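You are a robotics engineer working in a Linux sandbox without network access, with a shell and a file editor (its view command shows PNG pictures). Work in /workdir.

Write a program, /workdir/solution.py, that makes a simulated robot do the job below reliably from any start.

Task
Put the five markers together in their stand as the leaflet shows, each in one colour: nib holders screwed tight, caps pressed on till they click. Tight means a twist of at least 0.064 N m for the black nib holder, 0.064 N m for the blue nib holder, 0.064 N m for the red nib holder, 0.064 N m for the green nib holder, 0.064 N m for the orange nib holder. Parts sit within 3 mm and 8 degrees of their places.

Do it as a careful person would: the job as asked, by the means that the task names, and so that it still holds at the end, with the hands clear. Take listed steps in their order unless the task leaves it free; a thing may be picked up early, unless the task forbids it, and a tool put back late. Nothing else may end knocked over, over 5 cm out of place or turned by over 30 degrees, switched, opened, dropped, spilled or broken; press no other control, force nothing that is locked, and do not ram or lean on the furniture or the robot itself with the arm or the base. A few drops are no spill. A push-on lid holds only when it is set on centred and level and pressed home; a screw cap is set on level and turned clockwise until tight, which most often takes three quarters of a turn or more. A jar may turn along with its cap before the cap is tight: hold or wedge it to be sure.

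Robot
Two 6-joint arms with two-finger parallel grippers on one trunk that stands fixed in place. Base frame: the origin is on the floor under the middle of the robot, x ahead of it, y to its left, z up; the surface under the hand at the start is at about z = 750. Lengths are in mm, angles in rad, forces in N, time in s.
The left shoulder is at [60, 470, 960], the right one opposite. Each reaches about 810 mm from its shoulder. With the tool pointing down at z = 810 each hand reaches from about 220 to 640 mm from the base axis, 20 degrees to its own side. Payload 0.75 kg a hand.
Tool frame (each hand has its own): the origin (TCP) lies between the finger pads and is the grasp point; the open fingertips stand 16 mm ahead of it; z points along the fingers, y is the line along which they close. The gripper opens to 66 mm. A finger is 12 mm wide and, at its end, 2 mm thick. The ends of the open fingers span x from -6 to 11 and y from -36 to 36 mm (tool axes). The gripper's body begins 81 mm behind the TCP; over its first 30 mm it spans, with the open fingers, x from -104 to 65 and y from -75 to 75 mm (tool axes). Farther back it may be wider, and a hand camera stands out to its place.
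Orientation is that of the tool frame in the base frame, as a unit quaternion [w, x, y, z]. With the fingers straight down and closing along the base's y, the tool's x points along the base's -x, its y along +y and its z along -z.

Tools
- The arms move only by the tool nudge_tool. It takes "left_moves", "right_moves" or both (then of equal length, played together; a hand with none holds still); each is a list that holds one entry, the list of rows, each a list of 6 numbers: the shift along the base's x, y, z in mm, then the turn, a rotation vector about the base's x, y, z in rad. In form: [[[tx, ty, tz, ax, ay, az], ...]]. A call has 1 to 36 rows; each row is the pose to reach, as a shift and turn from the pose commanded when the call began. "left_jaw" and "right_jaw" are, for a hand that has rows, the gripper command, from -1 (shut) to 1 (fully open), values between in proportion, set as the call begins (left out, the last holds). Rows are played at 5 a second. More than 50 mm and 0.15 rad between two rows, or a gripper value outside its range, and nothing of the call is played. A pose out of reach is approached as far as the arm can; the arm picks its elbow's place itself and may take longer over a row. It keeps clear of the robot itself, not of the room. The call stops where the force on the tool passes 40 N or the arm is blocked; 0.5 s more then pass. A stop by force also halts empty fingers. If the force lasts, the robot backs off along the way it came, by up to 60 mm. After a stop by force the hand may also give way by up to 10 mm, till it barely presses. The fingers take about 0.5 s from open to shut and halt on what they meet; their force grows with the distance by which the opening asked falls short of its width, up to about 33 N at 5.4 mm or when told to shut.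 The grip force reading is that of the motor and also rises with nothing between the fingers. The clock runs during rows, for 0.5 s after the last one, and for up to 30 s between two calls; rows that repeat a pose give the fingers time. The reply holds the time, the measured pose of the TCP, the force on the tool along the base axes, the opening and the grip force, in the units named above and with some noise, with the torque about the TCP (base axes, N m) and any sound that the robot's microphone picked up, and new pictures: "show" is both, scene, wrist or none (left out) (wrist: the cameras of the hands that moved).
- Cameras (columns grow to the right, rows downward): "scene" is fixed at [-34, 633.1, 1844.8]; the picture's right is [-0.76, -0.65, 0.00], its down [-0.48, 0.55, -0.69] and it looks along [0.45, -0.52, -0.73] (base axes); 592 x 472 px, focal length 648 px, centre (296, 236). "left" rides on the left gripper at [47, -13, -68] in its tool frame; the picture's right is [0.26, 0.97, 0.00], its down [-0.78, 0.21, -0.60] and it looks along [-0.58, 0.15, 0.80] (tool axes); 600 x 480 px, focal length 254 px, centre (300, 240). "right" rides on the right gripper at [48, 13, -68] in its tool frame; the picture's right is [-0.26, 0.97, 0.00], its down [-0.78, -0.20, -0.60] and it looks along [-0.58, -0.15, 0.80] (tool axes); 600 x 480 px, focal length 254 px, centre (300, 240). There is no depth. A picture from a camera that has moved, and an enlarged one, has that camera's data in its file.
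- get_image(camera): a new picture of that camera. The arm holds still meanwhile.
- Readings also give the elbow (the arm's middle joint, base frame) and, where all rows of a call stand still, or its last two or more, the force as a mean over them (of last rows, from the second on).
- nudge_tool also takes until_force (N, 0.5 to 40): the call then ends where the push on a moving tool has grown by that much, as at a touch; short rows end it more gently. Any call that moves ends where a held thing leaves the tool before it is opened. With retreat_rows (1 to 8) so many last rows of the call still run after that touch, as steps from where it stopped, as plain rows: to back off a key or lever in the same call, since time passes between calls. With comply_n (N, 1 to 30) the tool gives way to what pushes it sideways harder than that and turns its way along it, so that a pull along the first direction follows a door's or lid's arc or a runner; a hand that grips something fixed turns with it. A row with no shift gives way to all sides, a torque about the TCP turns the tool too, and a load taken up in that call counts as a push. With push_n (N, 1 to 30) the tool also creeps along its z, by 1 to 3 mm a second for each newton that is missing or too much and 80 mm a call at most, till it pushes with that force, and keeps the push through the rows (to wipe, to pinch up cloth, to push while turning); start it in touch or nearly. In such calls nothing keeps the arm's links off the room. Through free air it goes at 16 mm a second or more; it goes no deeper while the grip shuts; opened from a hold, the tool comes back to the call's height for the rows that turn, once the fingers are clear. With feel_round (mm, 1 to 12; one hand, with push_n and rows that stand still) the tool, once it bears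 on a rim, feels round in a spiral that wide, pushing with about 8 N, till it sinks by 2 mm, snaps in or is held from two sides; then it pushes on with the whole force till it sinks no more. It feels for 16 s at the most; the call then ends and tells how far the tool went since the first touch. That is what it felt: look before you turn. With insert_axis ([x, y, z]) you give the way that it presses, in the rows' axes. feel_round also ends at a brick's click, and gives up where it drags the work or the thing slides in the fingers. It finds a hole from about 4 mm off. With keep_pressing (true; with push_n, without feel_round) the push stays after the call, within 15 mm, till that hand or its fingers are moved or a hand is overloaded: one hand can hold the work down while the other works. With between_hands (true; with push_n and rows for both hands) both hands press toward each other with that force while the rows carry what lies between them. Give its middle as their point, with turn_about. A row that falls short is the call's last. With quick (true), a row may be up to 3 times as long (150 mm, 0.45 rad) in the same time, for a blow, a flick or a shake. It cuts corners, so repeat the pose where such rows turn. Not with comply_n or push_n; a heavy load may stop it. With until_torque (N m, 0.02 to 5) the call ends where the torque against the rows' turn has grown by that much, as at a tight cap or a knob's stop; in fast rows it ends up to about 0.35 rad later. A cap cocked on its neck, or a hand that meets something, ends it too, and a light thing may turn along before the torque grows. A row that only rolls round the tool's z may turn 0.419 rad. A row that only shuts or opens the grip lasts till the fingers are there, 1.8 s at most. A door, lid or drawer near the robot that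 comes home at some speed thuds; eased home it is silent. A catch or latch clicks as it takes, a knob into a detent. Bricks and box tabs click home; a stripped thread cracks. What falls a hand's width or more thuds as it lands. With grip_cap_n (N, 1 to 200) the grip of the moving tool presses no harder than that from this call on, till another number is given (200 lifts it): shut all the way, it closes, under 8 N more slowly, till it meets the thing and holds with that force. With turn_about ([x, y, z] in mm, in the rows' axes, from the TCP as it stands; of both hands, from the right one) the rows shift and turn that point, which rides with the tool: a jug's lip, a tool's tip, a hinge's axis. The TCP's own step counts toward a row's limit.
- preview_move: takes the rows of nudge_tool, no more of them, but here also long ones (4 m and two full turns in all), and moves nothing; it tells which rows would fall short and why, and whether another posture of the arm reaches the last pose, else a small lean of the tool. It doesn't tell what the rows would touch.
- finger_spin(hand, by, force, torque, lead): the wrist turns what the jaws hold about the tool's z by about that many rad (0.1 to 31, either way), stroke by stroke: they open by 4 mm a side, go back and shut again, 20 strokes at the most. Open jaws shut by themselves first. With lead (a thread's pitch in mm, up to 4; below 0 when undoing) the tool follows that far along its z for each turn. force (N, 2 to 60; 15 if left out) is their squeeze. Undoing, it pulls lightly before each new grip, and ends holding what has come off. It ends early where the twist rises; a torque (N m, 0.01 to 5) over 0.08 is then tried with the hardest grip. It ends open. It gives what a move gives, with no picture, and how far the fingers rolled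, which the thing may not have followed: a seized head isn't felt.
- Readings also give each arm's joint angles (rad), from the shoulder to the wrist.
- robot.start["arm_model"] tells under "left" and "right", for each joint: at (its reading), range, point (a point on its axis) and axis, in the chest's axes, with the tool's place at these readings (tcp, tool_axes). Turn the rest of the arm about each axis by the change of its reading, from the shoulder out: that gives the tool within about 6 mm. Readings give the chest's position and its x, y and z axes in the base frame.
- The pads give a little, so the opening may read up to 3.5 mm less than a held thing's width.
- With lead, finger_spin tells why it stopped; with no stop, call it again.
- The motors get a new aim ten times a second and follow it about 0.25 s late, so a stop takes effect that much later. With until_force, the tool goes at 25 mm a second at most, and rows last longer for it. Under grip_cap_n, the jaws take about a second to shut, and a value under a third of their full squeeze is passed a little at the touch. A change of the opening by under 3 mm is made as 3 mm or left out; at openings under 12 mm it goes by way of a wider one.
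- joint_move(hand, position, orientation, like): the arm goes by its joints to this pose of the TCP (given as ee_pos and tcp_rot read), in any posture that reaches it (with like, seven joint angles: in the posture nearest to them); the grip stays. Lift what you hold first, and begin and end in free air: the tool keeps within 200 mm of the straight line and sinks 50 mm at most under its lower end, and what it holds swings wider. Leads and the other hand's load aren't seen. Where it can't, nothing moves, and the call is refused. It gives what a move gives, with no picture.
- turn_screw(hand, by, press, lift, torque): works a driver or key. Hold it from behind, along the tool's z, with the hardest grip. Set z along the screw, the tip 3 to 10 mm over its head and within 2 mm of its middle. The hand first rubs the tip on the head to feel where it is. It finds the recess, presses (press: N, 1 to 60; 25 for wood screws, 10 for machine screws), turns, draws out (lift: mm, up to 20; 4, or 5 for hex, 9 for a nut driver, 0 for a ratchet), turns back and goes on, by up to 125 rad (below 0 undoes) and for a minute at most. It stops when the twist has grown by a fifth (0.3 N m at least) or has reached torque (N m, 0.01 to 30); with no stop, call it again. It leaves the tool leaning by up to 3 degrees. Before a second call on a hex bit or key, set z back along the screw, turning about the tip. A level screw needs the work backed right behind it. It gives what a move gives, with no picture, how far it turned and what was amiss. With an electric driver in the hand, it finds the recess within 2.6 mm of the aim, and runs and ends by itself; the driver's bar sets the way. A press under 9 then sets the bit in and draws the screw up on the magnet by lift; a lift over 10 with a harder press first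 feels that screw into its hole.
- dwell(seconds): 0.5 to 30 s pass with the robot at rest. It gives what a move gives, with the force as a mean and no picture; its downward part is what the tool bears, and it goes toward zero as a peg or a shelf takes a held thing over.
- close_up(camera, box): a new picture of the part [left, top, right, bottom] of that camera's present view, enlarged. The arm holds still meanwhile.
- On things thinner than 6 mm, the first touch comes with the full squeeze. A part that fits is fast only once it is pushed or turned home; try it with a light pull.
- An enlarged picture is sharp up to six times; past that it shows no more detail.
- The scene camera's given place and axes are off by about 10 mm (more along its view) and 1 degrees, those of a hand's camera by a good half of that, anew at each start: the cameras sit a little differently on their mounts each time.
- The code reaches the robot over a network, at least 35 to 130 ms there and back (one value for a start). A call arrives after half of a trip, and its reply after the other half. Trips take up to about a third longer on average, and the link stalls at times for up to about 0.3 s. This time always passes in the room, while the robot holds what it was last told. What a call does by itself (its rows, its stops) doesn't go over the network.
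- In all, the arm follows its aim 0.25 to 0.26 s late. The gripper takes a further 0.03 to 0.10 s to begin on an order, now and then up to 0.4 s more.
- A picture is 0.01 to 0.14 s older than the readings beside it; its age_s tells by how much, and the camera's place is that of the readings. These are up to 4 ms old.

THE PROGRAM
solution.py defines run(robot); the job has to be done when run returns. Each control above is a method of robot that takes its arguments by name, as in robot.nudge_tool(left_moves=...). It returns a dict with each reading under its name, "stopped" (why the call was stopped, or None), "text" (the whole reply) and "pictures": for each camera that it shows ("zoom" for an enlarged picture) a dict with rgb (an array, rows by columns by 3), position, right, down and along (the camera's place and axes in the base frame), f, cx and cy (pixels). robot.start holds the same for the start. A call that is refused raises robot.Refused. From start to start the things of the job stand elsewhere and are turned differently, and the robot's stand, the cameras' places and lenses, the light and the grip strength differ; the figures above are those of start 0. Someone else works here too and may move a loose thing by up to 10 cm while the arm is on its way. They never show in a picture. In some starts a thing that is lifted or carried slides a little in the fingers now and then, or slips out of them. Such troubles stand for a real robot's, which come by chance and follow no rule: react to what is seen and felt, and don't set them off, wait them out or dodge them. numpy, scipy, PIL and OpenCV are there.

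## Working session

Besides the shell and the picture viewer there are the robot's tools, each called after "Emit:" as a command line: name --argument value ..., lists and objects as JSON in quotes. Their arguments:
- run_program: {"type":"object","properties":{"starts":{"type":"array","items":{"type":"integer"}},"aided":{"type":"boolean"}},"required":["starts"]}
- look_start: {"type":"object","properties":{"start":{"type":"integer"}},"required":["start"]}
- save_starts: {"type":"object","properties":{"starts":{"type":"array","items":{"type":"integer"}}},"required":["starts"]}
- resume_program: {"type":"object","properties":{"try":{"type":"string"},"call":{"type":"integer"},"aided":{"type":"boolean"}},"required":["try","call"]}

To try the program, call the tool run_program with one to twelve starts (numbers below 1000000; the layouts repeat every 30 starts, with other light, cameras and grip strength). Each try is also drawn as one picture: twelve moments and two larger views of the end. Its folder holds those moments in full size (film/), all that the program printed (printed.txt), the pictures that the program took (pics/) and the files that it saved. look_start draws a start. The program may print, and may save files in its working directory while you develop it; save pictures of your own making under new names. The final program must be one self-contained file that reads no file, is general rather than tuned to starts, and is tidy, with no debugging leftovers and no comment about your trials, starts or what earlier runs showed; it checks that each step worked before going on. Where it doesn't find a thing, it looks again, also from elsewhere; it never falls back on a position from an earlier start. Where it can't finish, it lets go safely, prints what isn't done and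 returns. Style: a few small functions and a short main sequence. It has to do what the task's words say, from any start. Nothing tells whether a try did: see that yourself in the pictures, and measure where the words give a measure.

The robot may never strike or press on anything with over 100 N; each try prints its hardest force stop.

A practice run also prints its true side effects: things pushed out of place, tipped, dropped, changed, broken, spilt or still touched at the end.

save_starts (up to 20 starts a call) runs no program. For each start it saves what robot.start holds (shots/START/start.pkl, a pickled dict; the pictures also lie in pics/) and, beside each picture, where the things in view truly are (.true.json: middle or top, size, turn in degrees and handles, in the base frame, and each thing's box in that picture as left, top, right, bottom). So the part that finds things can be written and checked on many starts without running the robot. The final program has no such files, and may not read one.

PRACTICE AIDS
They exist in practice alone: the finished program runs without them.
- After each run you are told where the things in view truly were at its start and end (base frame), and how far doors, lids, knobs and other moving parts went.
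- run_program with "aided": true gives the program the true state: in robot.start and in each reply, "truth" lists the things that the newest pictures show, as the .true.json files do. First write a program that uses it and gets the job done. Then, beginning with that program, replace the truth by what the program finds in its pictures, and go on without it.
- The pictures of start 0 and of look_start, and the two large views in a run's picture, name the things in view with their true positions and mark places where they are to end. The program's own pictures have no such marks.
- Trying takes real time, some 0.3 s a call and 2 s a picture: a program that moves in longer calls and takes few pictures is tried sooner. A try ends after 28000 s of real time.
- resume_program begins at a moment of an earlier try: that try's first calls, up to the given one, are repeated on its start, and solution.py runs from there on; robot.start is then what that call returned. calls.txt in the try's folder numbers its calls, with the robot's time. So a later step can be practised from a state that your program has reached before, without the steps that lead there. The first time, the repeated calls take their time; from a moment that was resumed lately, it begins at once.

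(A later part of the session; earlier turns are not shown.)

```bash
cd /workdir && cat src/d_stand.py src/e_parts.py
```

```text
# ---------------------------------------------------------------- the stand, and calibrating on it

SOCKETS = 58.0 * np.arange(2, -3, -1)  # along the stand's y
SOCKET_HALF = 11.4
BLOCK, BASE = (23.85, 144.85, 35.0), (45.0, 155.0, 5.0)  # half length, half width, height
DOT_RADIUS = 8.85
DOTS = np.array([(-34.0, y, 5.7) for y in SOCKETS])
ARM_SPREAD = np.r_[np.array([20, 0.4, 0.4, 4, 4, 4]) * DEG, 200, 200, 4, 4, 4, 4, np.full(3, 0.4 * DEG)]


def box_corners(half_x, half_y, height):
    return np.array([(x * half_x, y * half_y, z) for z in (height, 0) for x, y in ((-1, -1), (1, -1), (1, 1), (-1, 1))])


def loop_edges(corners, sign):
    """Edges along a polygon; sign is 1 if it is brighter inside, -1 if darker, 0 if either."""
    return [(*(a + (b - a) * t), *unit(b - a), sign) for a, b in zip(corners, np.roll(corners, -1, 0))
            for t in np.linspace(0, 1, int(1.3 * norm(b - a) ** 0.5) + 1)[1:-1]]


def stand_edges():
    ring = turn(Z, np.arange(16) * np.pi / 8)[:, :3, 0] * DOT_RADIUS / np.cos(np.pi / 16)
    edges = loop_edges(box_corners(*BLOCK)[:4], 0) + loop_edges(box_corners(*BASE)[:4], -1)
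    for y, dot in zip(SOCKETS, DOTS):
        edges += loop_edges(box_corners(SOCKET_HALF, SOCKET_HALF, BLOCK[2])[:4] + y * Y, -1) + loop_edges(ring + dot, 1)
    return np.array(edges)


STAND_EDGES = stand_edges()


def stand_outline(eye):
    """The stand's edges without those behind its block and the base's rims that face the eye."""
    points, along = STAND_EDGES[:, :3], STAND_EDGES[:, 3:6]
    rays = (eye - points) / (eye - points)[:, 2:]
    passed = points + np.linspace(3, 30, 6)[:, None, None] * rays
    hidden = (abs(passed[..., :2]) < np.add(BLOCK[:2], 3)).all(2).any(0) & (points[:, 2] < BLOCK[2])
    facing = (points[:, 2] == BASE[2]) & (np.cross(rays, along)[:, 2] > 0)
    return STAND_EDGES[~hidden & ~facing]


class Stand:
    middle, outline = BLOCK[2] * Z, staticmethod(stand_outline)

    def __init__(self, pose):
        self.pose = pose

    @staticmethod
    def play(*_):
        """It is the mark that views are lined up on, so it may only have turned a little."""
        return 0.01, 0.01, 0.01, 0.002, 0.002, 0.01


def socket_colours(views):
    """For each colour, the place along the stand of the socket that has its dot."""
    spots = (DOTS[:, None] + plan_grid(4, 4, 2, 0).reshape(-1, 3))
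    votes = [sum(sample(view.tints[colour] * view.free, view.pixels(spots)).mean(1) for view in views) for colour in COLOURS]
    return dict(zip(COLOURS, SOCKETS[linear_sum_assignment(votes, maximize=True)[1]]))


def find_row(view, mark, height):
    """Lines of sight to the best row of five marks (a plan in mm) at a height, from left to right."""
    grid = plan_grid(190, 380, 1, height)
    plan = np.log(sample(view.rgb.min(2) * view.free, view.pixels(grid)) + 20)
    likeness = np.pad(cv2.matchTemplate(plan, np.float32(mark), cv2.TM_CCOEFF_NORMED), len(mark) // 2)
    peaks = np.argwhere((likeness == cv2.dilate(likeness, np.ones((15, 15)))) & (likeness > 0.25))
    peaks = peaks[np.argsort(-likeness[tuple(peaks.T)])[:40]]
    best, best_rays = 0, None
    for a, b in itertools.permutations(peaks, 2):
        if a[1] - b[1] > 150 and 0.8 < norm(a - b) / np.ptp(SOCKETS) < 1.25:
            gaps = cdist(np.linspace(a, b, 5), peaks)
            row = tuple(peaks[gaps.argmin(1)].T)
            if gaps.min(1).max() < 10 and likeness[row].sum() > best:
                best, best_rays = likeness[row].sum(), unit(grid[row] - view.camera[:3, 3])
    return best_rays


def row_pose(eye, rays):
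    """The level pose of the row, of the sockets' pitch, that meets five lines of sight."""
    terms = np.vstack([np.kron([1, y / 100], np.eye(3) - np.outer(ray, ray)) for y, ray in zip(SOCKETS, rays)])
    row = np.linalg.svd(terms)[2][-1]
    middle, along = np.split(row * np.sign(row[4]) / norm(row[3:]), 2)
    pose, across = shift(eye + 100 * middle), unit(np.cross(along, Z))
    pose[:3, :3] = np.transpose([across, along, np.cross(across, along)])
    return pose


def fit_stand(view, stand, reaches):
    """The share of the stand's edges that a view shows near a guess, and its pose in the camera's frame."""
    def place(step):
        return inv(view.camera) @ moved(stand, step)

    step, miss, expected = fit([view], stand_outline, place, np.zeros(6), np.repeat([20, 0.1], 3), reaches)
    return (abs(miss) < 0.5).sum() / max(expected, 150), place(step)


def spot_stand(view, guess):
    """The best fit of the stand, begun from its sockets, from its dots and from a guess."""
    plan = np.mgrid[-16:17, -16:17]
    dot = np.exp(-0.5 * (norm(plan, axis=0) - DOT_RADIUS + 0.8) ** 2)[4:-4, 4:-4]
    guesses = [guess]
    for mark, middle in ((dot, DOTS[2]), (abs(plan).max(0) > SOCKET_HALF, BLOCK[2] * Z)):
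        rays = find_row(view, mark, middle[2])
        if rays is not None:
            guesses += list(row_pose(view.camera[:3, 3], rays) @ turn(Y, [-0.07, 0, 0.07]) @ shift(-middle))
    return max((fit_stand(view, stand, (6, 5, 4, 3, 2, 2)) for stand in guesses), key=lambda found: found[0])


def solve_arm(arm, views, seen):
    """Set the arm's errors so that its camera sees the stand as it did in each view."""
    motors, corners = np.array([view.motors for view in views]), box_corners(*BLOCK)[:4]

    def place(errors):
        return inv(arm.camera(motors, errors))

    def misses(scaled):
        return np.r_[(apply(place(scaled * ARM_SPREAD), corners) - apply(np.array(seen), corners)).ravel(), scaled]

    rough = least_squares(misses, arm.errors / ARM_SPREAD, loss="soft_l1", xtol=1e-3).x * ARM_SPREAD
    arm.errors = fit(views, stand_outline, place, rough, ARM_SPREAD, (4, 2, 2))[0]
    for view in views:
        view.camera = arm.camera(view.motors, arm.errors)


# ---------------------------------------------------------------- the parts' shapes

WHITE, HOLLOW, OWN, FACE = 1, 2, 3, 4  # the last two have the part's own colour
# Rings from the foot up: height, half length of the flats, radius, and what the surface above looks like.
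PROFILES = {
    "barrel": ((0, 0, 0, OWN), (0, 8, 0.8, OWN), (0.9, 8, 2.2, OWN), (2.6, 8, 3, OWN), (34.6, 8, 3, WHITE),
               (45.3, 8, 3, OWN), (77.6, 8, 3, OWN), (79.3, 8, 2.2, OWN), (80.1, 8, 0.8, OWN), (80.1, 0, 8.2, WHITE),
               (88, 0, 8.2, WHITE), (88, 0, 7.15, HOLLOW), (88, 0, 0, 0)),
    "cartridge": ((0, 0, 0, OWN), (0, 0, 4.8, OWN), (2, 0, 5.8, OWN), (78, 0, 5.8, WHITE), (88, 0, 5.8, WHITE),
                  (90, 0, 4.6, WHITE), (90, 0, 0, 0)),
    "nib holder": ((0, 0, 0, OWN), (0, 0, 8.8, FACE), (0, 0, 11.6, OWN), (20.3, 0, 11.6, OWN), (23.8, 0, 10.75, OWN),
                   (23.8, 0, 7.1, WHITE), (35, 0, 7.1, WHITE), (44.8, 0, 4.2, WHITE), (44.8, 0, 2.8, OWN),
                   (50.7, 0, 2.8, OWN), (54.8, 0, 1, OWN), (54.8, 0, 0, 0)),
    "cap": ((0, 0, 0, OWN), (0, 0, 8.6, FACE), (0, 0, 10.45, OWN), (35.7, 0, 10.45, OWN), (39, 0, 9.5, FACE),
            (39, 0, 0, 0)),
}
COLOURED_LENGTH = {"barrel": 80, "cartridge": 78, "nib holder": 24, "cap": 39}
GRIP_HEIGHT = {"barrel": 59, "cartridge": 73, "nib holder": 15, "cap": 21}
TOP_HEIGHT = {"barrel": 79, "cartridge": 87, "nib holder": 38, "cap": 37}  # where fingertips can just take it
# Heights of a part's foot over the table: where it meets what takes it, where it is let go, and where it ends.
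MOUTH = {"barrel": 35, "cartridge": 98, "nib holder": 110, "cap": 145}
SEAT = {"barrel": 10, "cartridge": 38, "nib holder": 96, "cap": 118}
HOME = {"barrel": 10, "cartridge": 20, "nib holder": 90.4, "cap": 114.3}
LEEWAY = {"barrel": 2.5, "cartridge": 2.5, "nib holder": 1.2, "cap": 1.5}  # how far above that it may be seen


class Shape:
    """A part as a mesh of rings."""

    def __init__(self, profile):
        self.profile = profile = np.array(profile, float)
        rings = [np.r_[a[:3] + (b - a)[:3] * t, a[3]] for a, b in zip(profile, profile[1:])
                 for t in np.linspace(0, 1, int((b[0] - a[0]) / 3.3) + 1, endpoint=False)]
        height, flat, radius, looks = np.array(rings + [profile[-1]]).T[..., None, None]
        around = turn(Z, np.arange(97) * np.pi / 48)[:, :2, 0]
        rim = (flat + radius + 1e-3) * around / abs(around).max(1, keepdims=True)
        core = np.clip(rim, -flat, flat)
        self.mesh = mesh = np.dstack([core + radius * unit(rim - core), height + 0 * rim[..., :1]])
        self.normals = np.cross(mesh[1:, 1:] - mesh[:-1, :-1], mesh[1:, :-1] - mesh[:-1, 1:])
        self.levels = (self.normals * mesh[:-1, :-1]).sum(2)
        self.looks = looks[:-1, 0]
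        self.length, self.radius = profile[-1, 0], (profile[:, 1] + profile[:, 2]).max()
        self.hull = mesh[np.isin(height.ravel(), profile[:, 0]), :96:12].reshape(-1, 3)

    def distance(self, points):
        """Roughly how far points in the part's frame are from it (below zero inside)."""
        flat, radius = (np.interp(points[..., 2:], self.profile[:, 0], self.profile[:, k]) for k in (1, 2))
        sideways = norm(np.maximum(abs(points[..., :2]) - flat, 0), axis=-1) - radius[..., 0]
        return np.maximum(sideways, abs(points[..., 2] - self.length / 2) - self.length / 2)

    def outline(self, eye, covered):
        """Edges seen from the eye above a height: point, direction, 0, and the side that has the colour."""
        mesh, looks = self.mesh, self.looks * (self.normals @ eye > self.levels)
        edges = []
        for start, end, inner, outer in ((mesh[:-1, 1:], mesh[1:, 1:], looks, np.roll(looks, -1, 1)),
                                         (mesh[1:-1, 1::4], mesh[1:-1, 2::4], looks[1:, 1::4], looks[:-1, 1::4])):
            on = inner != outer
            side = (inner[on] >= OWN) * 1.0 - (outer[on] >= OWN)
            edges.append(np.c_[(start[on] + end[on]) / 2, unit(end[on] - start[on]), 0 * side, side])
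        edges = np.vstack(edges)
        passed = edges[:, :3] + unit(eye - edges[:, :3]) * np.array([2, 4, 7, 11, 16, 23, 32, 45])[:, None, None]
        return edges[(self.distance(passed) > -0.4).all(0) & (edges[:, 2] > covered)]


SHAPES = {kind: Shape(profile) for kind, profile in PROFILES.items()}


class Part:
    def __init__(self, kind, colour, pose):
        self.kind, self.colour, self.shape, self.pose = kind, colour, SHAPES[kind], pose
        self.opening = 2 * self.shape.radius + 14  # of fingers that pass it
        self.fast = kind in ("barrel", "cartridge")  # needs no screwing or pressing (any more)
        self.done = False  # fast, and seen in its place
        self.aside = False  # to be set aside until its turn comes
        self.mishaps = []  # tool poses in which a step with it failed

    def __repr__(self):
        return f"{self.colour} {self.kind}"

    @property
    def upright(self):
        return self.pose[2, 2] > 0.9

    @property
    def raised(self):
        """Whether it stands in a tray, in a socket or on a board rather than on the table."""
        return self.upright and 2.5 < self.pose[2, 3] < 15

    @property
    def middle(self):
        return self.pose[:3, 3] + self.pose[:3, 2] * self.shape.length / 2

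    @property
    def surround(self):
        return apply(self.pose, self.shape.hull + 8 * unit(self.shape.hull - self.shape.length / 2 * Z))

    def play(self, slide, lean):
        """How far it may have shifted, and turned about its own axes; only a barrel shows a turn about its length."""
        return *np.broadcast_to(slide, 3), lean, lean, 0.1 if self.kind == "barrel" else 1e-4

    def distance(self, points):
        return self.shape.distance(apply(inv(self.pose), points))

    def outline(self, eye):
        """Its edges, less those that a tray or a socket may hide."""
        return self.shape.outline(eye, BLOCK[2] + 2 - self.pose[2, 3] if self.raised and self.shape.length > 60 else -1)

    def at(self, pose):
        return Part(self.kind, self.colour, pose)


# ---------------------------------------------------------------- finding the parts

SURE = 0.52  # score from which a part counts as seen


def likeness(views, part, offsets=np.zeros((1, 3))):
    """How well (up to 1) the part's colour ends at its outline in the views, for each shift of it."""
    total, weight = np.zeros(len(offsets)), 0.3
    for view in views:
        pose = inv(view.camera) @ part.pose
        edges = part.outline(inv(pose)[:3, 3])
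        scale = view.scale(part.middle)
        inward = view.trace(edges, pose)[1] * edges[:, 7:] * -(1 + scale)
        pixels = view.pixels(apply(part.pose, edges[:, :3]) + offsets[:, None])
        shares = sample(view.free, pixels) * min(scale, 1.5) * abs(edges[:, 7]) / (abs(edges[:, 7]).sum() + 1)
        tint = view.tints[part.colour]
        total += (shares * (sample(tint, pixels + inward) - sample(tint, pixels - inward))).sum(1) / 255
        weight += shares.sum(1)
    return total / weight


@functools.lru_cache(5)
def coloured_spots(views, colour):
    """Points over the table that have a colour in most views, the plainest first."""
    spots = []
    for height in (6, 16, 30, 44, 62):
        grid = plan_grid(340, 560, 4, height)
        total, weight = 0, 1.5
        for view in views:
            pixels = view.pixels(grid)
            free = sample(view.free, pixels)
            total, weight = total + free * sample(view.tints[colour], pixels) / 255, weight + free
        plan = cv2.GaussianBlur(total / weight, (0, 0), 1.2)
        plan -= cv2.morphologyEx(plan, cv2.MORPH_OPEN, np.ones((15, 15)))
        peaks = (plan == cv2.dilate(plan, np.ones((7, 7)))) & (plan > 0.15)
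        spots += zip(plan[peaks], grid[peaks])
    return [spot for _, spot in sorted(spots, key=lambda entry: -entry[0])[:100]]


def resting_poses(kind, lying):
    """Ways for a part to rest with the middle of its coloured length over the origin."""
    shape = SHAPES[kind]
    if not lying:
        return turn(Z, np.arange(0, 90, 15 if kind == "barrel" else 90) * DEG)
    return (shift(shape.radius * Z) @ turn(Z, np.arange(0, 360, 15) * DEG) @ turn(Y, np.pi / 2)
            @ shift(-COLOURED_LENGTH[kind] / 2 * Z))


def best_views(views, colour, spot):
    def worth(view):
        pixel = view.pixels(spot[None])
        return sample(view.free, pixel)[0] * (100 + sample(view.tints[colour], pixel)[0]) * min(view.scale(spot), 2)

    return sorted(filter(worth, views), key=worth)[-6:]


def fit_part(views, part, spread, reach, slack=0.01, align=False, among=()):
    """Move a part, by about `spread` at most, onto its edges in the views; returns the share of them that it meets.

    Each view may be off by `slack` mm; with `align` it is then put right by what was found.
    """
    start = shift(part.middle - part.pose[:3, 3]) @ part.pose
    to_foot, cameras = inv(start) @ part.pose, np.array([view.camera for view in views])

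    def posed(numbers):
        return shift(numbers[..., :3]) @ start @ turn(numbers[..., 3:6]) @ to_foot

    def shifted_cameras(numbers):
        return shift(numbers[..., 6:].reshape(-1, len(views), 3)) @ cameras

    def place(numbers):
        return inv(shifted_cameras(numbers)) @ posed(numbers)

    def outline(eye):
        edges = part.outline(eye)
        for other in (other for other in among if str(other) != str(part)):
            passed = apply(part.pose, np.linspace(edges[:, :3], eye, 80))
            edges = edges[(other.distance(passed[1:]) > -0.4).all(0)]
        return edges

    scale = np.mean([view.scale(part.middle) for view in views])
    reaches = np.int32(2 + scale * reach * np.array([1, 0.8, 0.6, 0.4, 0.2, 0.1]))
    spread = np.r_[spread, np.repeat(np.broadcast_to(slack, len(views)), 3)]
    numbers, miss, expected = fit(views, outline, place, 0 * spread, spread, reaches)
    part.pose = posed(numbers)
    for view, camera in zip(views if align else (), shifted_cameras(numbers)[0]):
        view.camera = camera
    return (abs(miss) < 0.5 + 0.3 * scale).sum() / max(expected, 30)


def sureness(views, part, share):
    """How surely (up to 1) the views show a fitted part. Edges that fit well make up for a faint colour."""
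    colour = max(likeness(views, part)[0], 0)
    return np.sqrt(share * np.clip(0.7 * share, colour, 2 * colour))


def sighting(views, part, reach=2, slack=0.5):
    """Fit a resting part to the views; returns how surely they show it there."""
    lean = 0.1 if not part.upright else 0.03 if part.kind == "cartridge" else 0.01  # a cartridge is loose in its hole
    return sureness(views, part, fit_part(views, part, part.play((3, 3, 2), lean), reach, slack))


def best_sighting(views, part, poses, slack=0.5):
    """The same, begun from each of some poses."""
    trials = [part.at(pose) for pose in poses]
    scores = [sighting(views, trial, 3, slack) for trial in trials]
    part.pose = trials[np.argmax(scores)].pose
    return max(scores)


def rocked(part):
    """Its pose and, for a lying nib holder, the other one that it can rock to: level, or with its tip down."""
    if part.upright or part.kind != "nib holder":
        return [part.pose]
    pivot = apply(part.pose, COLOURED_LENGTH[part.kind] * Z)[0] - part.shape.radius * Z
    rock = turn(np.cross(Z, part.pose[:3, 2]), 0.33 if part.pose[2, 2] > -0.16 else -0.33)
    return [part.pose, shift(pivot) @ rock @ shift(-pivot) @ part.pose]


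def flipped(part):
    return part.pose @ shift(COLOURED_LENGTH[part.kind] * Z) @ turn(X, np.pi)


def follow(views, part):
    """Fit a part that may have shifted or rocked a little; says whether the latest view shows it."""
    offsets, poses = plan_grid(8, 8, 1, 0).reshape(-1, 3), rocked(part)
    for pose in rocked(part):
        poses.append(shift(offsets[np.argmax(likeness(views, part.at(pose), offsets))]) @ pose)
    return best_sighting(views, part, poses, 0.2) > 0.45 and sighting(views[-1:], part.at(part.pose)) > 0.4


def part_at(views, kind, colour, spot, lying):
    """The likeliest pose of a part near a spot: (score, part)."""
    floors = (25, 35) if lying and spot[2] > 20 else (0, 7)
    offsets = np.array(list(itertools.product(range(-9, 10, 3), range(-9, 10, 3), floors)))
    views, poses = best_views(views, colour, spot), shift(spot * (1, 1, 0)) @ resting_poses(kind, lying)
    if lying and kind == "barrel":
        poses = np.vstack([poses @ shift(along * Z) for along in (-22, 22)])
    scores = np.array([likeness(views, Part(kind, colour, pose), offsets) for pose in poses])
    pose, offset = np.unravel_index(scores.argmax(), scores.shape)
    part = Part(kind, colour, shift(offsets[offset]) @ poses[pose])
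    return sighting(views, part) if scores.max() > 0.2 else 0, part


def candidates(views, kind, colour, known):
    """Where the views may show a part, apart from the known ones: (score, part), the likeliest first."""
    def taken(point, gap):
        return any(part.distance(point[None]) < gap for part in known)

    spots, found = [spot for spot in coloured_spots(tuple(views), colour) if not taken(spot, 6)], []
    for lying in (False, True):
        for spot in [spot for spot in spots if spot[2] < 50 or not lying][:15 if lying else 60]:
            score, part = part_at(views, kind, colour, spot, lying)
            if score > SURE + 0.08:
                return [(score, part)]
            if score > 0.3 and not taken(part.middle, 3):
                found.append((score, part))
    return sorted(found, key=lambda entry: -entry[0])
```

```bash
cd /workdir && cat src/f_bench.py; cat dev/trouble.py; cat dev/sub.py
```

```text
# ---------------------------------------------------------------- the bench: what stands where, and how to get round it

LEAFLET = shift((168, 20, 0)) @ turn(Y, 24 * DEG) @ shift(50 * X), 50, 215, 315  # it leans back behind the stand
TRUNK = 400, 900, 100  # the robot's body; its front is 140 mm ahead of the shoulders
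TABLE = plan_grid(280, 480, 40, 25).reshape(-1, 3) + (20, 20, 0)  # where parts may be
SIGHT = turn(X, 27 * DEG)  # from a hand camera's axis to the middle of what the fingers leave free


def box_distance(points, pose, half_x, half_y, height):
    beyond = abs(apply(inv(pose), points) - height / 2 * Z) - (half_x, half_y, height / 2)
    return norm(np.maximum(beyond, 0), axis=-1) + np.minimum(beyond.max(-1), 0)


def pointing(heading, tilt):
    """The tool tilted from straight down toward a heading, its camera underneath."""
    return turn(Z, heading) @ turn(Y, np.pi - tilt)


def in_sight(cameras, points):
    """For each hand camera's pose, which points it shows clear of the fingers."""
    seen = apply(inv(cameras), points)
    return (abs(seen[..., :2] + (0, 0.52) * seen[..., 2:]) < (1.0, 0.33) * seen[..., 2:]).all(-1)


class Bench:
    """All poses are in the frame of the stand as it was first seen, with the table at z = 0."""

    def __init__(self, robot):
        self.arms = [Arm(robot, name) for name in SHOULDERS]
        self.stand, self.sockets = np.eye(4), {}
        self.boxes = [LEAFLET]
        self.floor = 0
        self.parts = []  # those whose place is known
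        self.random = np.random.default_rng(0)

    @contextlib.contextmanager
    def keeping_high(self):
        """While it is not known where the parts are, the hands stay above them all."""
        self.floor = 100
        try:
            yield
        finally:
            self.floor = 0

    def other(self, arm):
        return self.arms[arm is self.arms[0]]

    def nearest(self, point):
        return min(self.arms, key=lambda arm: norm(point - arm.shoulder))

    def socket(self, part, heights):
        return self.stand @ shift((0, self.sockets[part.colour], heights[part.kind]))

    def in_stand(self, part):
        return part.upright and norm((self.socket(part, HOME) - part.pose)[:3, 3]) < 11

    def gaps(self, points, ignore):
        """How far points are from the nearest thing on the table."""
        boxes = self.boxes + [(self.stand, *BLOCK), (self.stand, *BASE)]
        gaps = np.min([box_distance(points, *box) for box in boxes], axis=0)
        for part in self.parts:
            if part not in ignore:
                near = abs(points - part.middle).max(-1) < 120
                gaps[near] = np.minimum(gaps[near], part.distance(points[near]))
        return gaps

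    def clearance(self, arm, middles, radii, ignore):
        """For each row of an arm's balls, the least gap (mm) to the table, the things on it and the robot's body."""
        to_table = middles[..., 2] - self.floor + np.where(radii > 0, -4, 10)
        to_trunk = box_distance(middles, shift((arm.shoulder[0] + 140 - TRUNK[0]) * X), *TRUNK)
        return (np.min([self.gaps(middles, ignore), to_table, to_trunk], axis=0) - radii).min(-1)

    def gaps_to_other(self, arm, points):
        other = self.other(arm)
        middles, radii = other.balls(other.joints, other.opening, loaded=False)
        return (cdist(points.reshape(-1, 3), middles) - radii).min(1).reshape(points.shape[:-1])

    def room(self, arm, q, opening):
        """For each row of joints, the arm's gap to the things and its gap, less a margin, to the other arm."""
        middles, radii = arm.balls(q, opening or arm.opening)
        return self.clearance(arm, middles, radii, [arm.load]), (self.gaps_to_other(arm, middles) - radii).min(-1) - 25

    def route(self, arm, goal, opening):
        """A path to the given joints, raised and drawn in as far as is needed, and by how much it is too tight."""
        start, routes = arm.joints, []
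        for lift, fold in sorted(itertools.product((0, 0.08, 0.16, 0.25, 0.4, 0.6), (0, 0.5)), key=sum):
            up, inward = np.array([0, -lift, 0, 0, 0, 0]), np.array([0, -0.7 * fold, fold, 0, 0, 0])
            corners = start, start + up, (start + goal) / 2 + up + inward, goal + up, goal
            path = np.vstack([np.linspace(a, b, row_count(a, b, 40) + 1)[1:] for a, b in zip(corners, corners[1:])])
            fine = np.linspace([start, *path[:-1]], path, 3, axis=1).reshape(-1, 6)
            gaps, tips = np.array(self.room(arm, fine, opening)), arm.tool_at(fine)[:, :3, 3]
            wanted = np.min([gaps[:, [end]] - 1 + 0.15 * norm(tips - tips[end], axis=1) for end in (0, -1)], axis=0)
            routes.append((path, (np.clip(wanted, [[-99], [0]], 25) - gaps).max()))
            if routes[-1][1] <= 0:
                break
        return min(routes, key=lambda route: route[1])

    def go(self, arm, tool, opening=None):
        """Take an arm to a tool pose, sending the other one away if the way is tight."""
        path, tight = self.route(arm, arm.joints_for(tool), opening)
        if tight > 0:
            self.park(self.other(arm))
            path, _ = self.route(arm, arm.joints_for(tool), opening)
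        arm.travel(path, opening=opening)

    def park(self, arm):
        parked = backward(shift((240, -90 * arm.side, 60)) @ pointing(0, 0)) + arm.errors[:6]
        if abs(arm.joints - parked).max() > 0.1:
            arm.travel(self.route(arm, parked, None)[0])

    def viewpoints(self, arm, aims, nearest, farthest, count=20000):
        """Rows of joints from which the hand's camera faces one of the aims, and the camera's poses there."""
        heading, tilt, roll, distance = self.random.uniform((-np.pi, 0, -np.pi, nearest),
                                                            (np.pi, 80 * DEG, np.pi, farthest), (count, 4)).T
        cameras = (shift(self.random.choice(aims, count)) @ pointing(heading, tilt) @ turn(Z, roll)
                   @ shift(np.outer(-distance, Z)) @ inv(SIGHT))
        q = arm.joints_for(cameras @ inv(moved(arm.mount, arm.errors[9:])))
        good = (joint_room(q) > 0.1) & (q[:, 2] > 0.6)
        return q[good], cameras[good]

    def views_of(self, arm, points, nearest, farthest):
        """The viewpoints that take in all the points."""
        q, cameras = self.viewpoints(arm, [points.mean(0)], nearest, farthest)
        good = in_sight(cameras, points).all(1)
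        return q[good], cameras[good]

    def blocked(self, arm, eyes, points):
        """For each eye, how much (0 to 1) the things and the other arm are in the way of seeing its point."""
        passed = points + unit(eyes - points) * np.arange(35, 150, 12)[:, None, None]
        return ramp(np.minimum(self.gaps(passed, []), self.gaps_to_other(arm, passed)).min(0), 16, 2)

    def go_to_best(self, arm, options, costs):
        """Go to the cheapest of the given joints that leaves room round the arm; says whether there was one."""
        for batch in np.array_split(options[np.argsort(costs)], len(options) // 100 + 1) if len(options) else ():
            for q in batch[np.min(self.room(arm, batch, FULL_OPENING), axis=0) > 25][:5]:
                path, tight = self.route(arm, q, FULL_OPENING)
                if tight < 5:
                    arm.travel(path, opening=FULL_OPENING)
                    return True
        return False


# ---------------------------------------------------------------- looking round

def calibrate(bench, arm):
    """Find the arm's errors from pictures of the stand taken in unlike postures; returns the pictures."""
    views, seen, tried = [], [], []
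    for _ in range(24):
        aim = bench.random.uniform(-1, 1, 3) * (80, 200, 0) if tried and not views else 0
        options, cameras = bench.views_of(arm, box_corners(*BLOCK) + aim, *((170, 280) if views else (280, 340)))
        eyes = cameras[:, :3, 3]
        costs = 4 * np.maximum(eyes[:, 0] + 20, 0) + np.maximum(170 - eyes[:, 2], 0)
        if views:
            costs -= 20 * cdist(options, tried + arm.errors[:6], w=(4, 4, 4, 1, 2, 1)).min(1)
        else:
            costs -= 200 * abs(cameras[:, 1, 0]) + eyes[:, 2]
        bench.go_to_best(arm, options, costs)
        tried.append(arm.motors)
        view = arm.look()
        share, stand = spot_stand(view, bench.stand)
        if share > 0.65:
            views.append(view)
            seen.append(stand)
            solve_arm(arm, views, seen)
        if len(views) == 8:
            arm.grey[:] = table_colour(views)
            return views
    raise Trouble("the stand was not found")


def look_over(bench, points, count):
    """Up to `count` pictures from each hand that show its share of the points from above and from unlike sides."""
    views = []
    for arm in bench.arms:
        own = np.array([point for point in points if bench.nearest(point) is arm])
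        if len(own) < len(points) / 4:
            continue
        bench.park(bench.other(arm))
        options, cameras = (rows[:700] for rows in bench.viewpoints(arm, own, 200, 340))
        worth = view_worth(bench, cameras, own)
        sights = unit(cameras[:, None, :3, 3] - own)
        for _ in range(count):
            bench.go_to_best(arm, options, worth.sum(1) * (0.03 * abs(options - arm.joints).sum(1) - 1))
            views.append(arm.look())
            alike = (sights * unit(views[-1].camera[:3, 3] - own)).sum(2)
            worth *= 1 - view_worth(bench, views[-1].camera[None], own) * (0.4 + 0.6 * ramp(alike, 0.7, 1))
    return views


def view_worth(bench, cameras, points):
    """How well (0 to 1) each camera pose shows each point."""
    rays = cameras[:, None, :3, 3] - points
    worth = in_sight(cameras, points) * ramp(norm(rays, axis=2), 520, 260) * ramp(unit(rays)[..., 2], 0.3, 0.7)
    passed = (points + unit(rays) * np.array([40, 80, 160])[:, None, None, None])[:, worth > 0]
    worth[worth > 0] *= bench.gaps(passed, []).min(0) > 0
    return worth


def look_closely(bench, points, count, steepness=0.75):
    """Enlarged pictures of some points from unlike sides."""
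    views, middle = [], points.mean(0)
    arm = bench.nearest(middle)
    bench.park(bench.other(arm))
    options, cameras = bench.views_of(arm, points, 130, 330)
    eyes = cameras[:, :3, 3]
    sights = unit(eyes - middle)
    costs = (3 * abs(sights[:, 2] - steepness) + norm(eyes - middle, axis=1) / 200 + ramp(eyes[:, 0], 120, 220)
             + 2 * bench.blocked(arm, eyes, middle))
    for _ in range(count):
        if not bench.go_to_best(arm, options, costs + 0.15 * abs(options - arm.joints).sum(1)):
            raise Hopeless("there is no place to look from")
        views.append(arm.look(points))
        costs += 4 * ramp(sights @ unit(views[-1].camera[:3, 3] - middle), 0.4, 1) ** 2
    return views


def inspect(bench, part):
    """Look closely at where a part is thought to be, and see which way round it is; says whether it is there."""
    views, poses = look_closely(bench, part.surround, 3), rocked(part)
    if part.kind in ("cap", "cartridge") or not part.upright:
        poses.append(flipped(part))
    return best_sighting(views, part, poses) > SURE


def recognise(bench, part, views):
    """Find a part in the views and make sure of it; says whether it was found."""
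    tried = []
    for _, found in candidates(views, part.kind, part.colour, bench.parts):
        if len(tried) < 3 and all(norm(found.middle - middle) > 10 for middle in tried):
            tried.append(found.middle)
            with contextlib.suppress(Hopeless):
                if inspect(bench, found):
                    part.pose = found.pose
                    bench.parts.append(part)
                    return True
    return False


def take_stock(bench, parts, views):
    """Note where the views show some parts, and the tray that the tall ones stand in."""
    bench.parts = [part for part in bench.parts if part not in parts]
    for part in parts:
        for score, found in candidates(views, part.kind, part.colour, bench.parts)[:1]:
            if score > SURE and found.upright:
                part.pose = found.pose
                bench.parts.append(part)
    for part in parts:
        if part not in bench.parts:
            recognise(bench, part, views)
    feet = np.array([part.pose[:2, 3] for part in parts if part in bench.parts and part.raised and part.shape.length > 60])
    if len(feet):
        low, high = feet.min(0) - (25, 35), feet.max(0) + (25, 35)
        bench.boxes.append((shift((*(low + high) / 2, 0)), *(high - low) / 2, 25))


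def survey(bench, parts):
    """Calibrate the arms, look the table over and note where the parts are."""
    views = []
    with bench.keeping_high():
        for arm in bench.arms:
            bench.park(bench.other(arm))
            arm.errors[6:9] = bench.other(arm).errors[6:9]
            views += calibrate(bench, arm)
        bench.sockets = socket_colours(views)
        take_stock(bench, parts, views + look_over(bench, TABLE[TABLE[:, 0] > -190], 12))


def find_stand(bench):
    """See where the stand is now; what is in it has gone with it."""
    arm = min(bench.arms, key=lambda arm: (arm.load is not None, norm(arm.shoulder)))
    bench.park(bench.other(arm))
    options, cameras = bench.views_of(arm, apply(bench.stand, box_corners(*BASE)), 240, 340)
    for _ in range(3):
        bench.go_to_best(arm, options, bench.random.uniform(0, 80, len(options)) - cameras[:, 2, 3])
        view = arm.look()
        share, seen = spot_stand(view, bench.stand)
        if share > 0.45:
            stand = moved(np.eye(4), step_between(np.eye(4), view.camera @ seen) * (1, 1, 0, 0, 0, 1))
            for part in filter(bench.in_stand, bench.parts):
                part.pose = stand @ inv(bench.stand) @ part.pose
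            bench.stand = stand
            return


def height_over_place(bench, part):
    """Look at a part's place in the stand; returns how far above it the part sits, or None if it is not there."""
    barrel = Part("barrel", part.colour, None)
    barrel.pose, part.pose = bench.socket(barrel, HOME), bench.socket(part, HOME)
    views = look_closely(bench, np.vstack([part.surround, barrel.surround]).clip((-np.inf, -np.inf, 45)), 2, 0.55)
    under = Stand(bench.stand) if part.kind == "barrel" else barrel
    home = inv(under.pose) @ part.pose
    fit_part(views, under, under.play((0.5, 0.5, 0.1), 0.02), 4, 1.5, align=True, among=[part, *bench.parts])
    trials = [part.at(under.pose @ home @ shift(lift * Z)) for lift in (0, 4, 8)]
    shares = [fit_part(views, trial, trial.play((0.7, 0.7, 2), 0.02), 2, among=bench.parts) for trial in trials]
    part.pose = trials[np.argmax(shares)].pose
    return (part.pose - under.pose @ home)[2, 3] if max(shares) > 0.45 else None


def table_round(middle, reach):
    return TABLE[norm((TABLE - middle)[:, :2], axis=1) < reach]


def search(bench, part):
    """Look for a part, first where it was last and then farther and farther off."""
    last = part.at(part.pose)
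    if norm(last.middle[:2] - bench.socket(part, HOME)[:2, 3]) < 25:
        find_stand(bench)
        if any(height_over_place(bench, part) is not None for _ in range(2)):
            bench.parts.append(part)
            return
    company = [other for other in bench.parts if other.raised and not bench.in_stand(other)
               and norm(other.middle - last.middle) < 280]
    with bench.keeping_high():
        if not any(recognise(bench, part, look_over(bench, table_round(last.middle, reach), count))
                   for reach, count in ((120, 4), (280, 7), (np.inf, 12))):
            raise Hopeless("it was not found")
        if company and last.raised and part.raised and norm(part.middle - last.middle) > 8:  # their tray was moved
            middle = np.mean([other.middle for other in company], axis=0)
            take_stock(bench, company, look_over(bench, table_round(middle, 220), 8))
# ---- dev only: make the hand lose its load over free table, to practise the recovery
PLANS={32:{('barrel',2):.7,('cartridge',2):.5,('nib holder',2):.9,('cap',1):.9},
       37:{('barrel',4):-.4,('cartridge',1):-.4,('nib holder',1):'u',('cap',2):1.2},
       45:{('cartridge',3):.6,('nib holder',3):1.2,('barrel',1):'u',('barrel',5):.6,('cap',3):'u'}}
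PLAN={};CNT={};ME=[None]
@wrap('run')
def _(g,robot):
    for s in PLANS:
        if norm(np.subtract(pickle.load(open(f'/workdir/shots/{s}/start.pkl','rb'))['right_ee_pos'],robot.start['right_ee_pos']))<1.5:
            PLAN.update(PLANS[s]);ME[0]=s;LIMIT[:]=[18,4300]
    g(robot)
@wrap('put')
def _(g,b,a):
    k=a.load.kind;CNT[k]=CNT.get(k,0)+1;f=PLAN.get((k,CNT[k]))
    if f=='u': a.tries=9;log('! DEV UNLOAD')
    if f is None or f=='u': return g(b,a)
    s=free_spot(b,a.load);d=s-a.shoulder
    b.go(a,shift(s+120*Z)@pointing(np.arctan2(d[1],d[0]),np.clip(np.arccos(-a.tool[2,2])+f,.1,1.3))@turn(Z,.5))
    log('! DEV DROP',a.load,PZ(a.tool@a.grip));a.set_jaws(a.opening+8);a.set_jaws(0);raise Trouble('dev drop')
def sub(f,*pairs):
    s=open(f).read()
    for a,b in zip(pairs[::2],pairs[1::2]):
        assert a in s,(f,a); s=s.replace(a,b)
    open(f,'w').write(s)
def between(f,a,b,new):
    s=open(f).read();i=s.index(a);j=s.index(b,i+1) if b else len(s);open(f,'w').write(s[:i]+new+s[j:])
```

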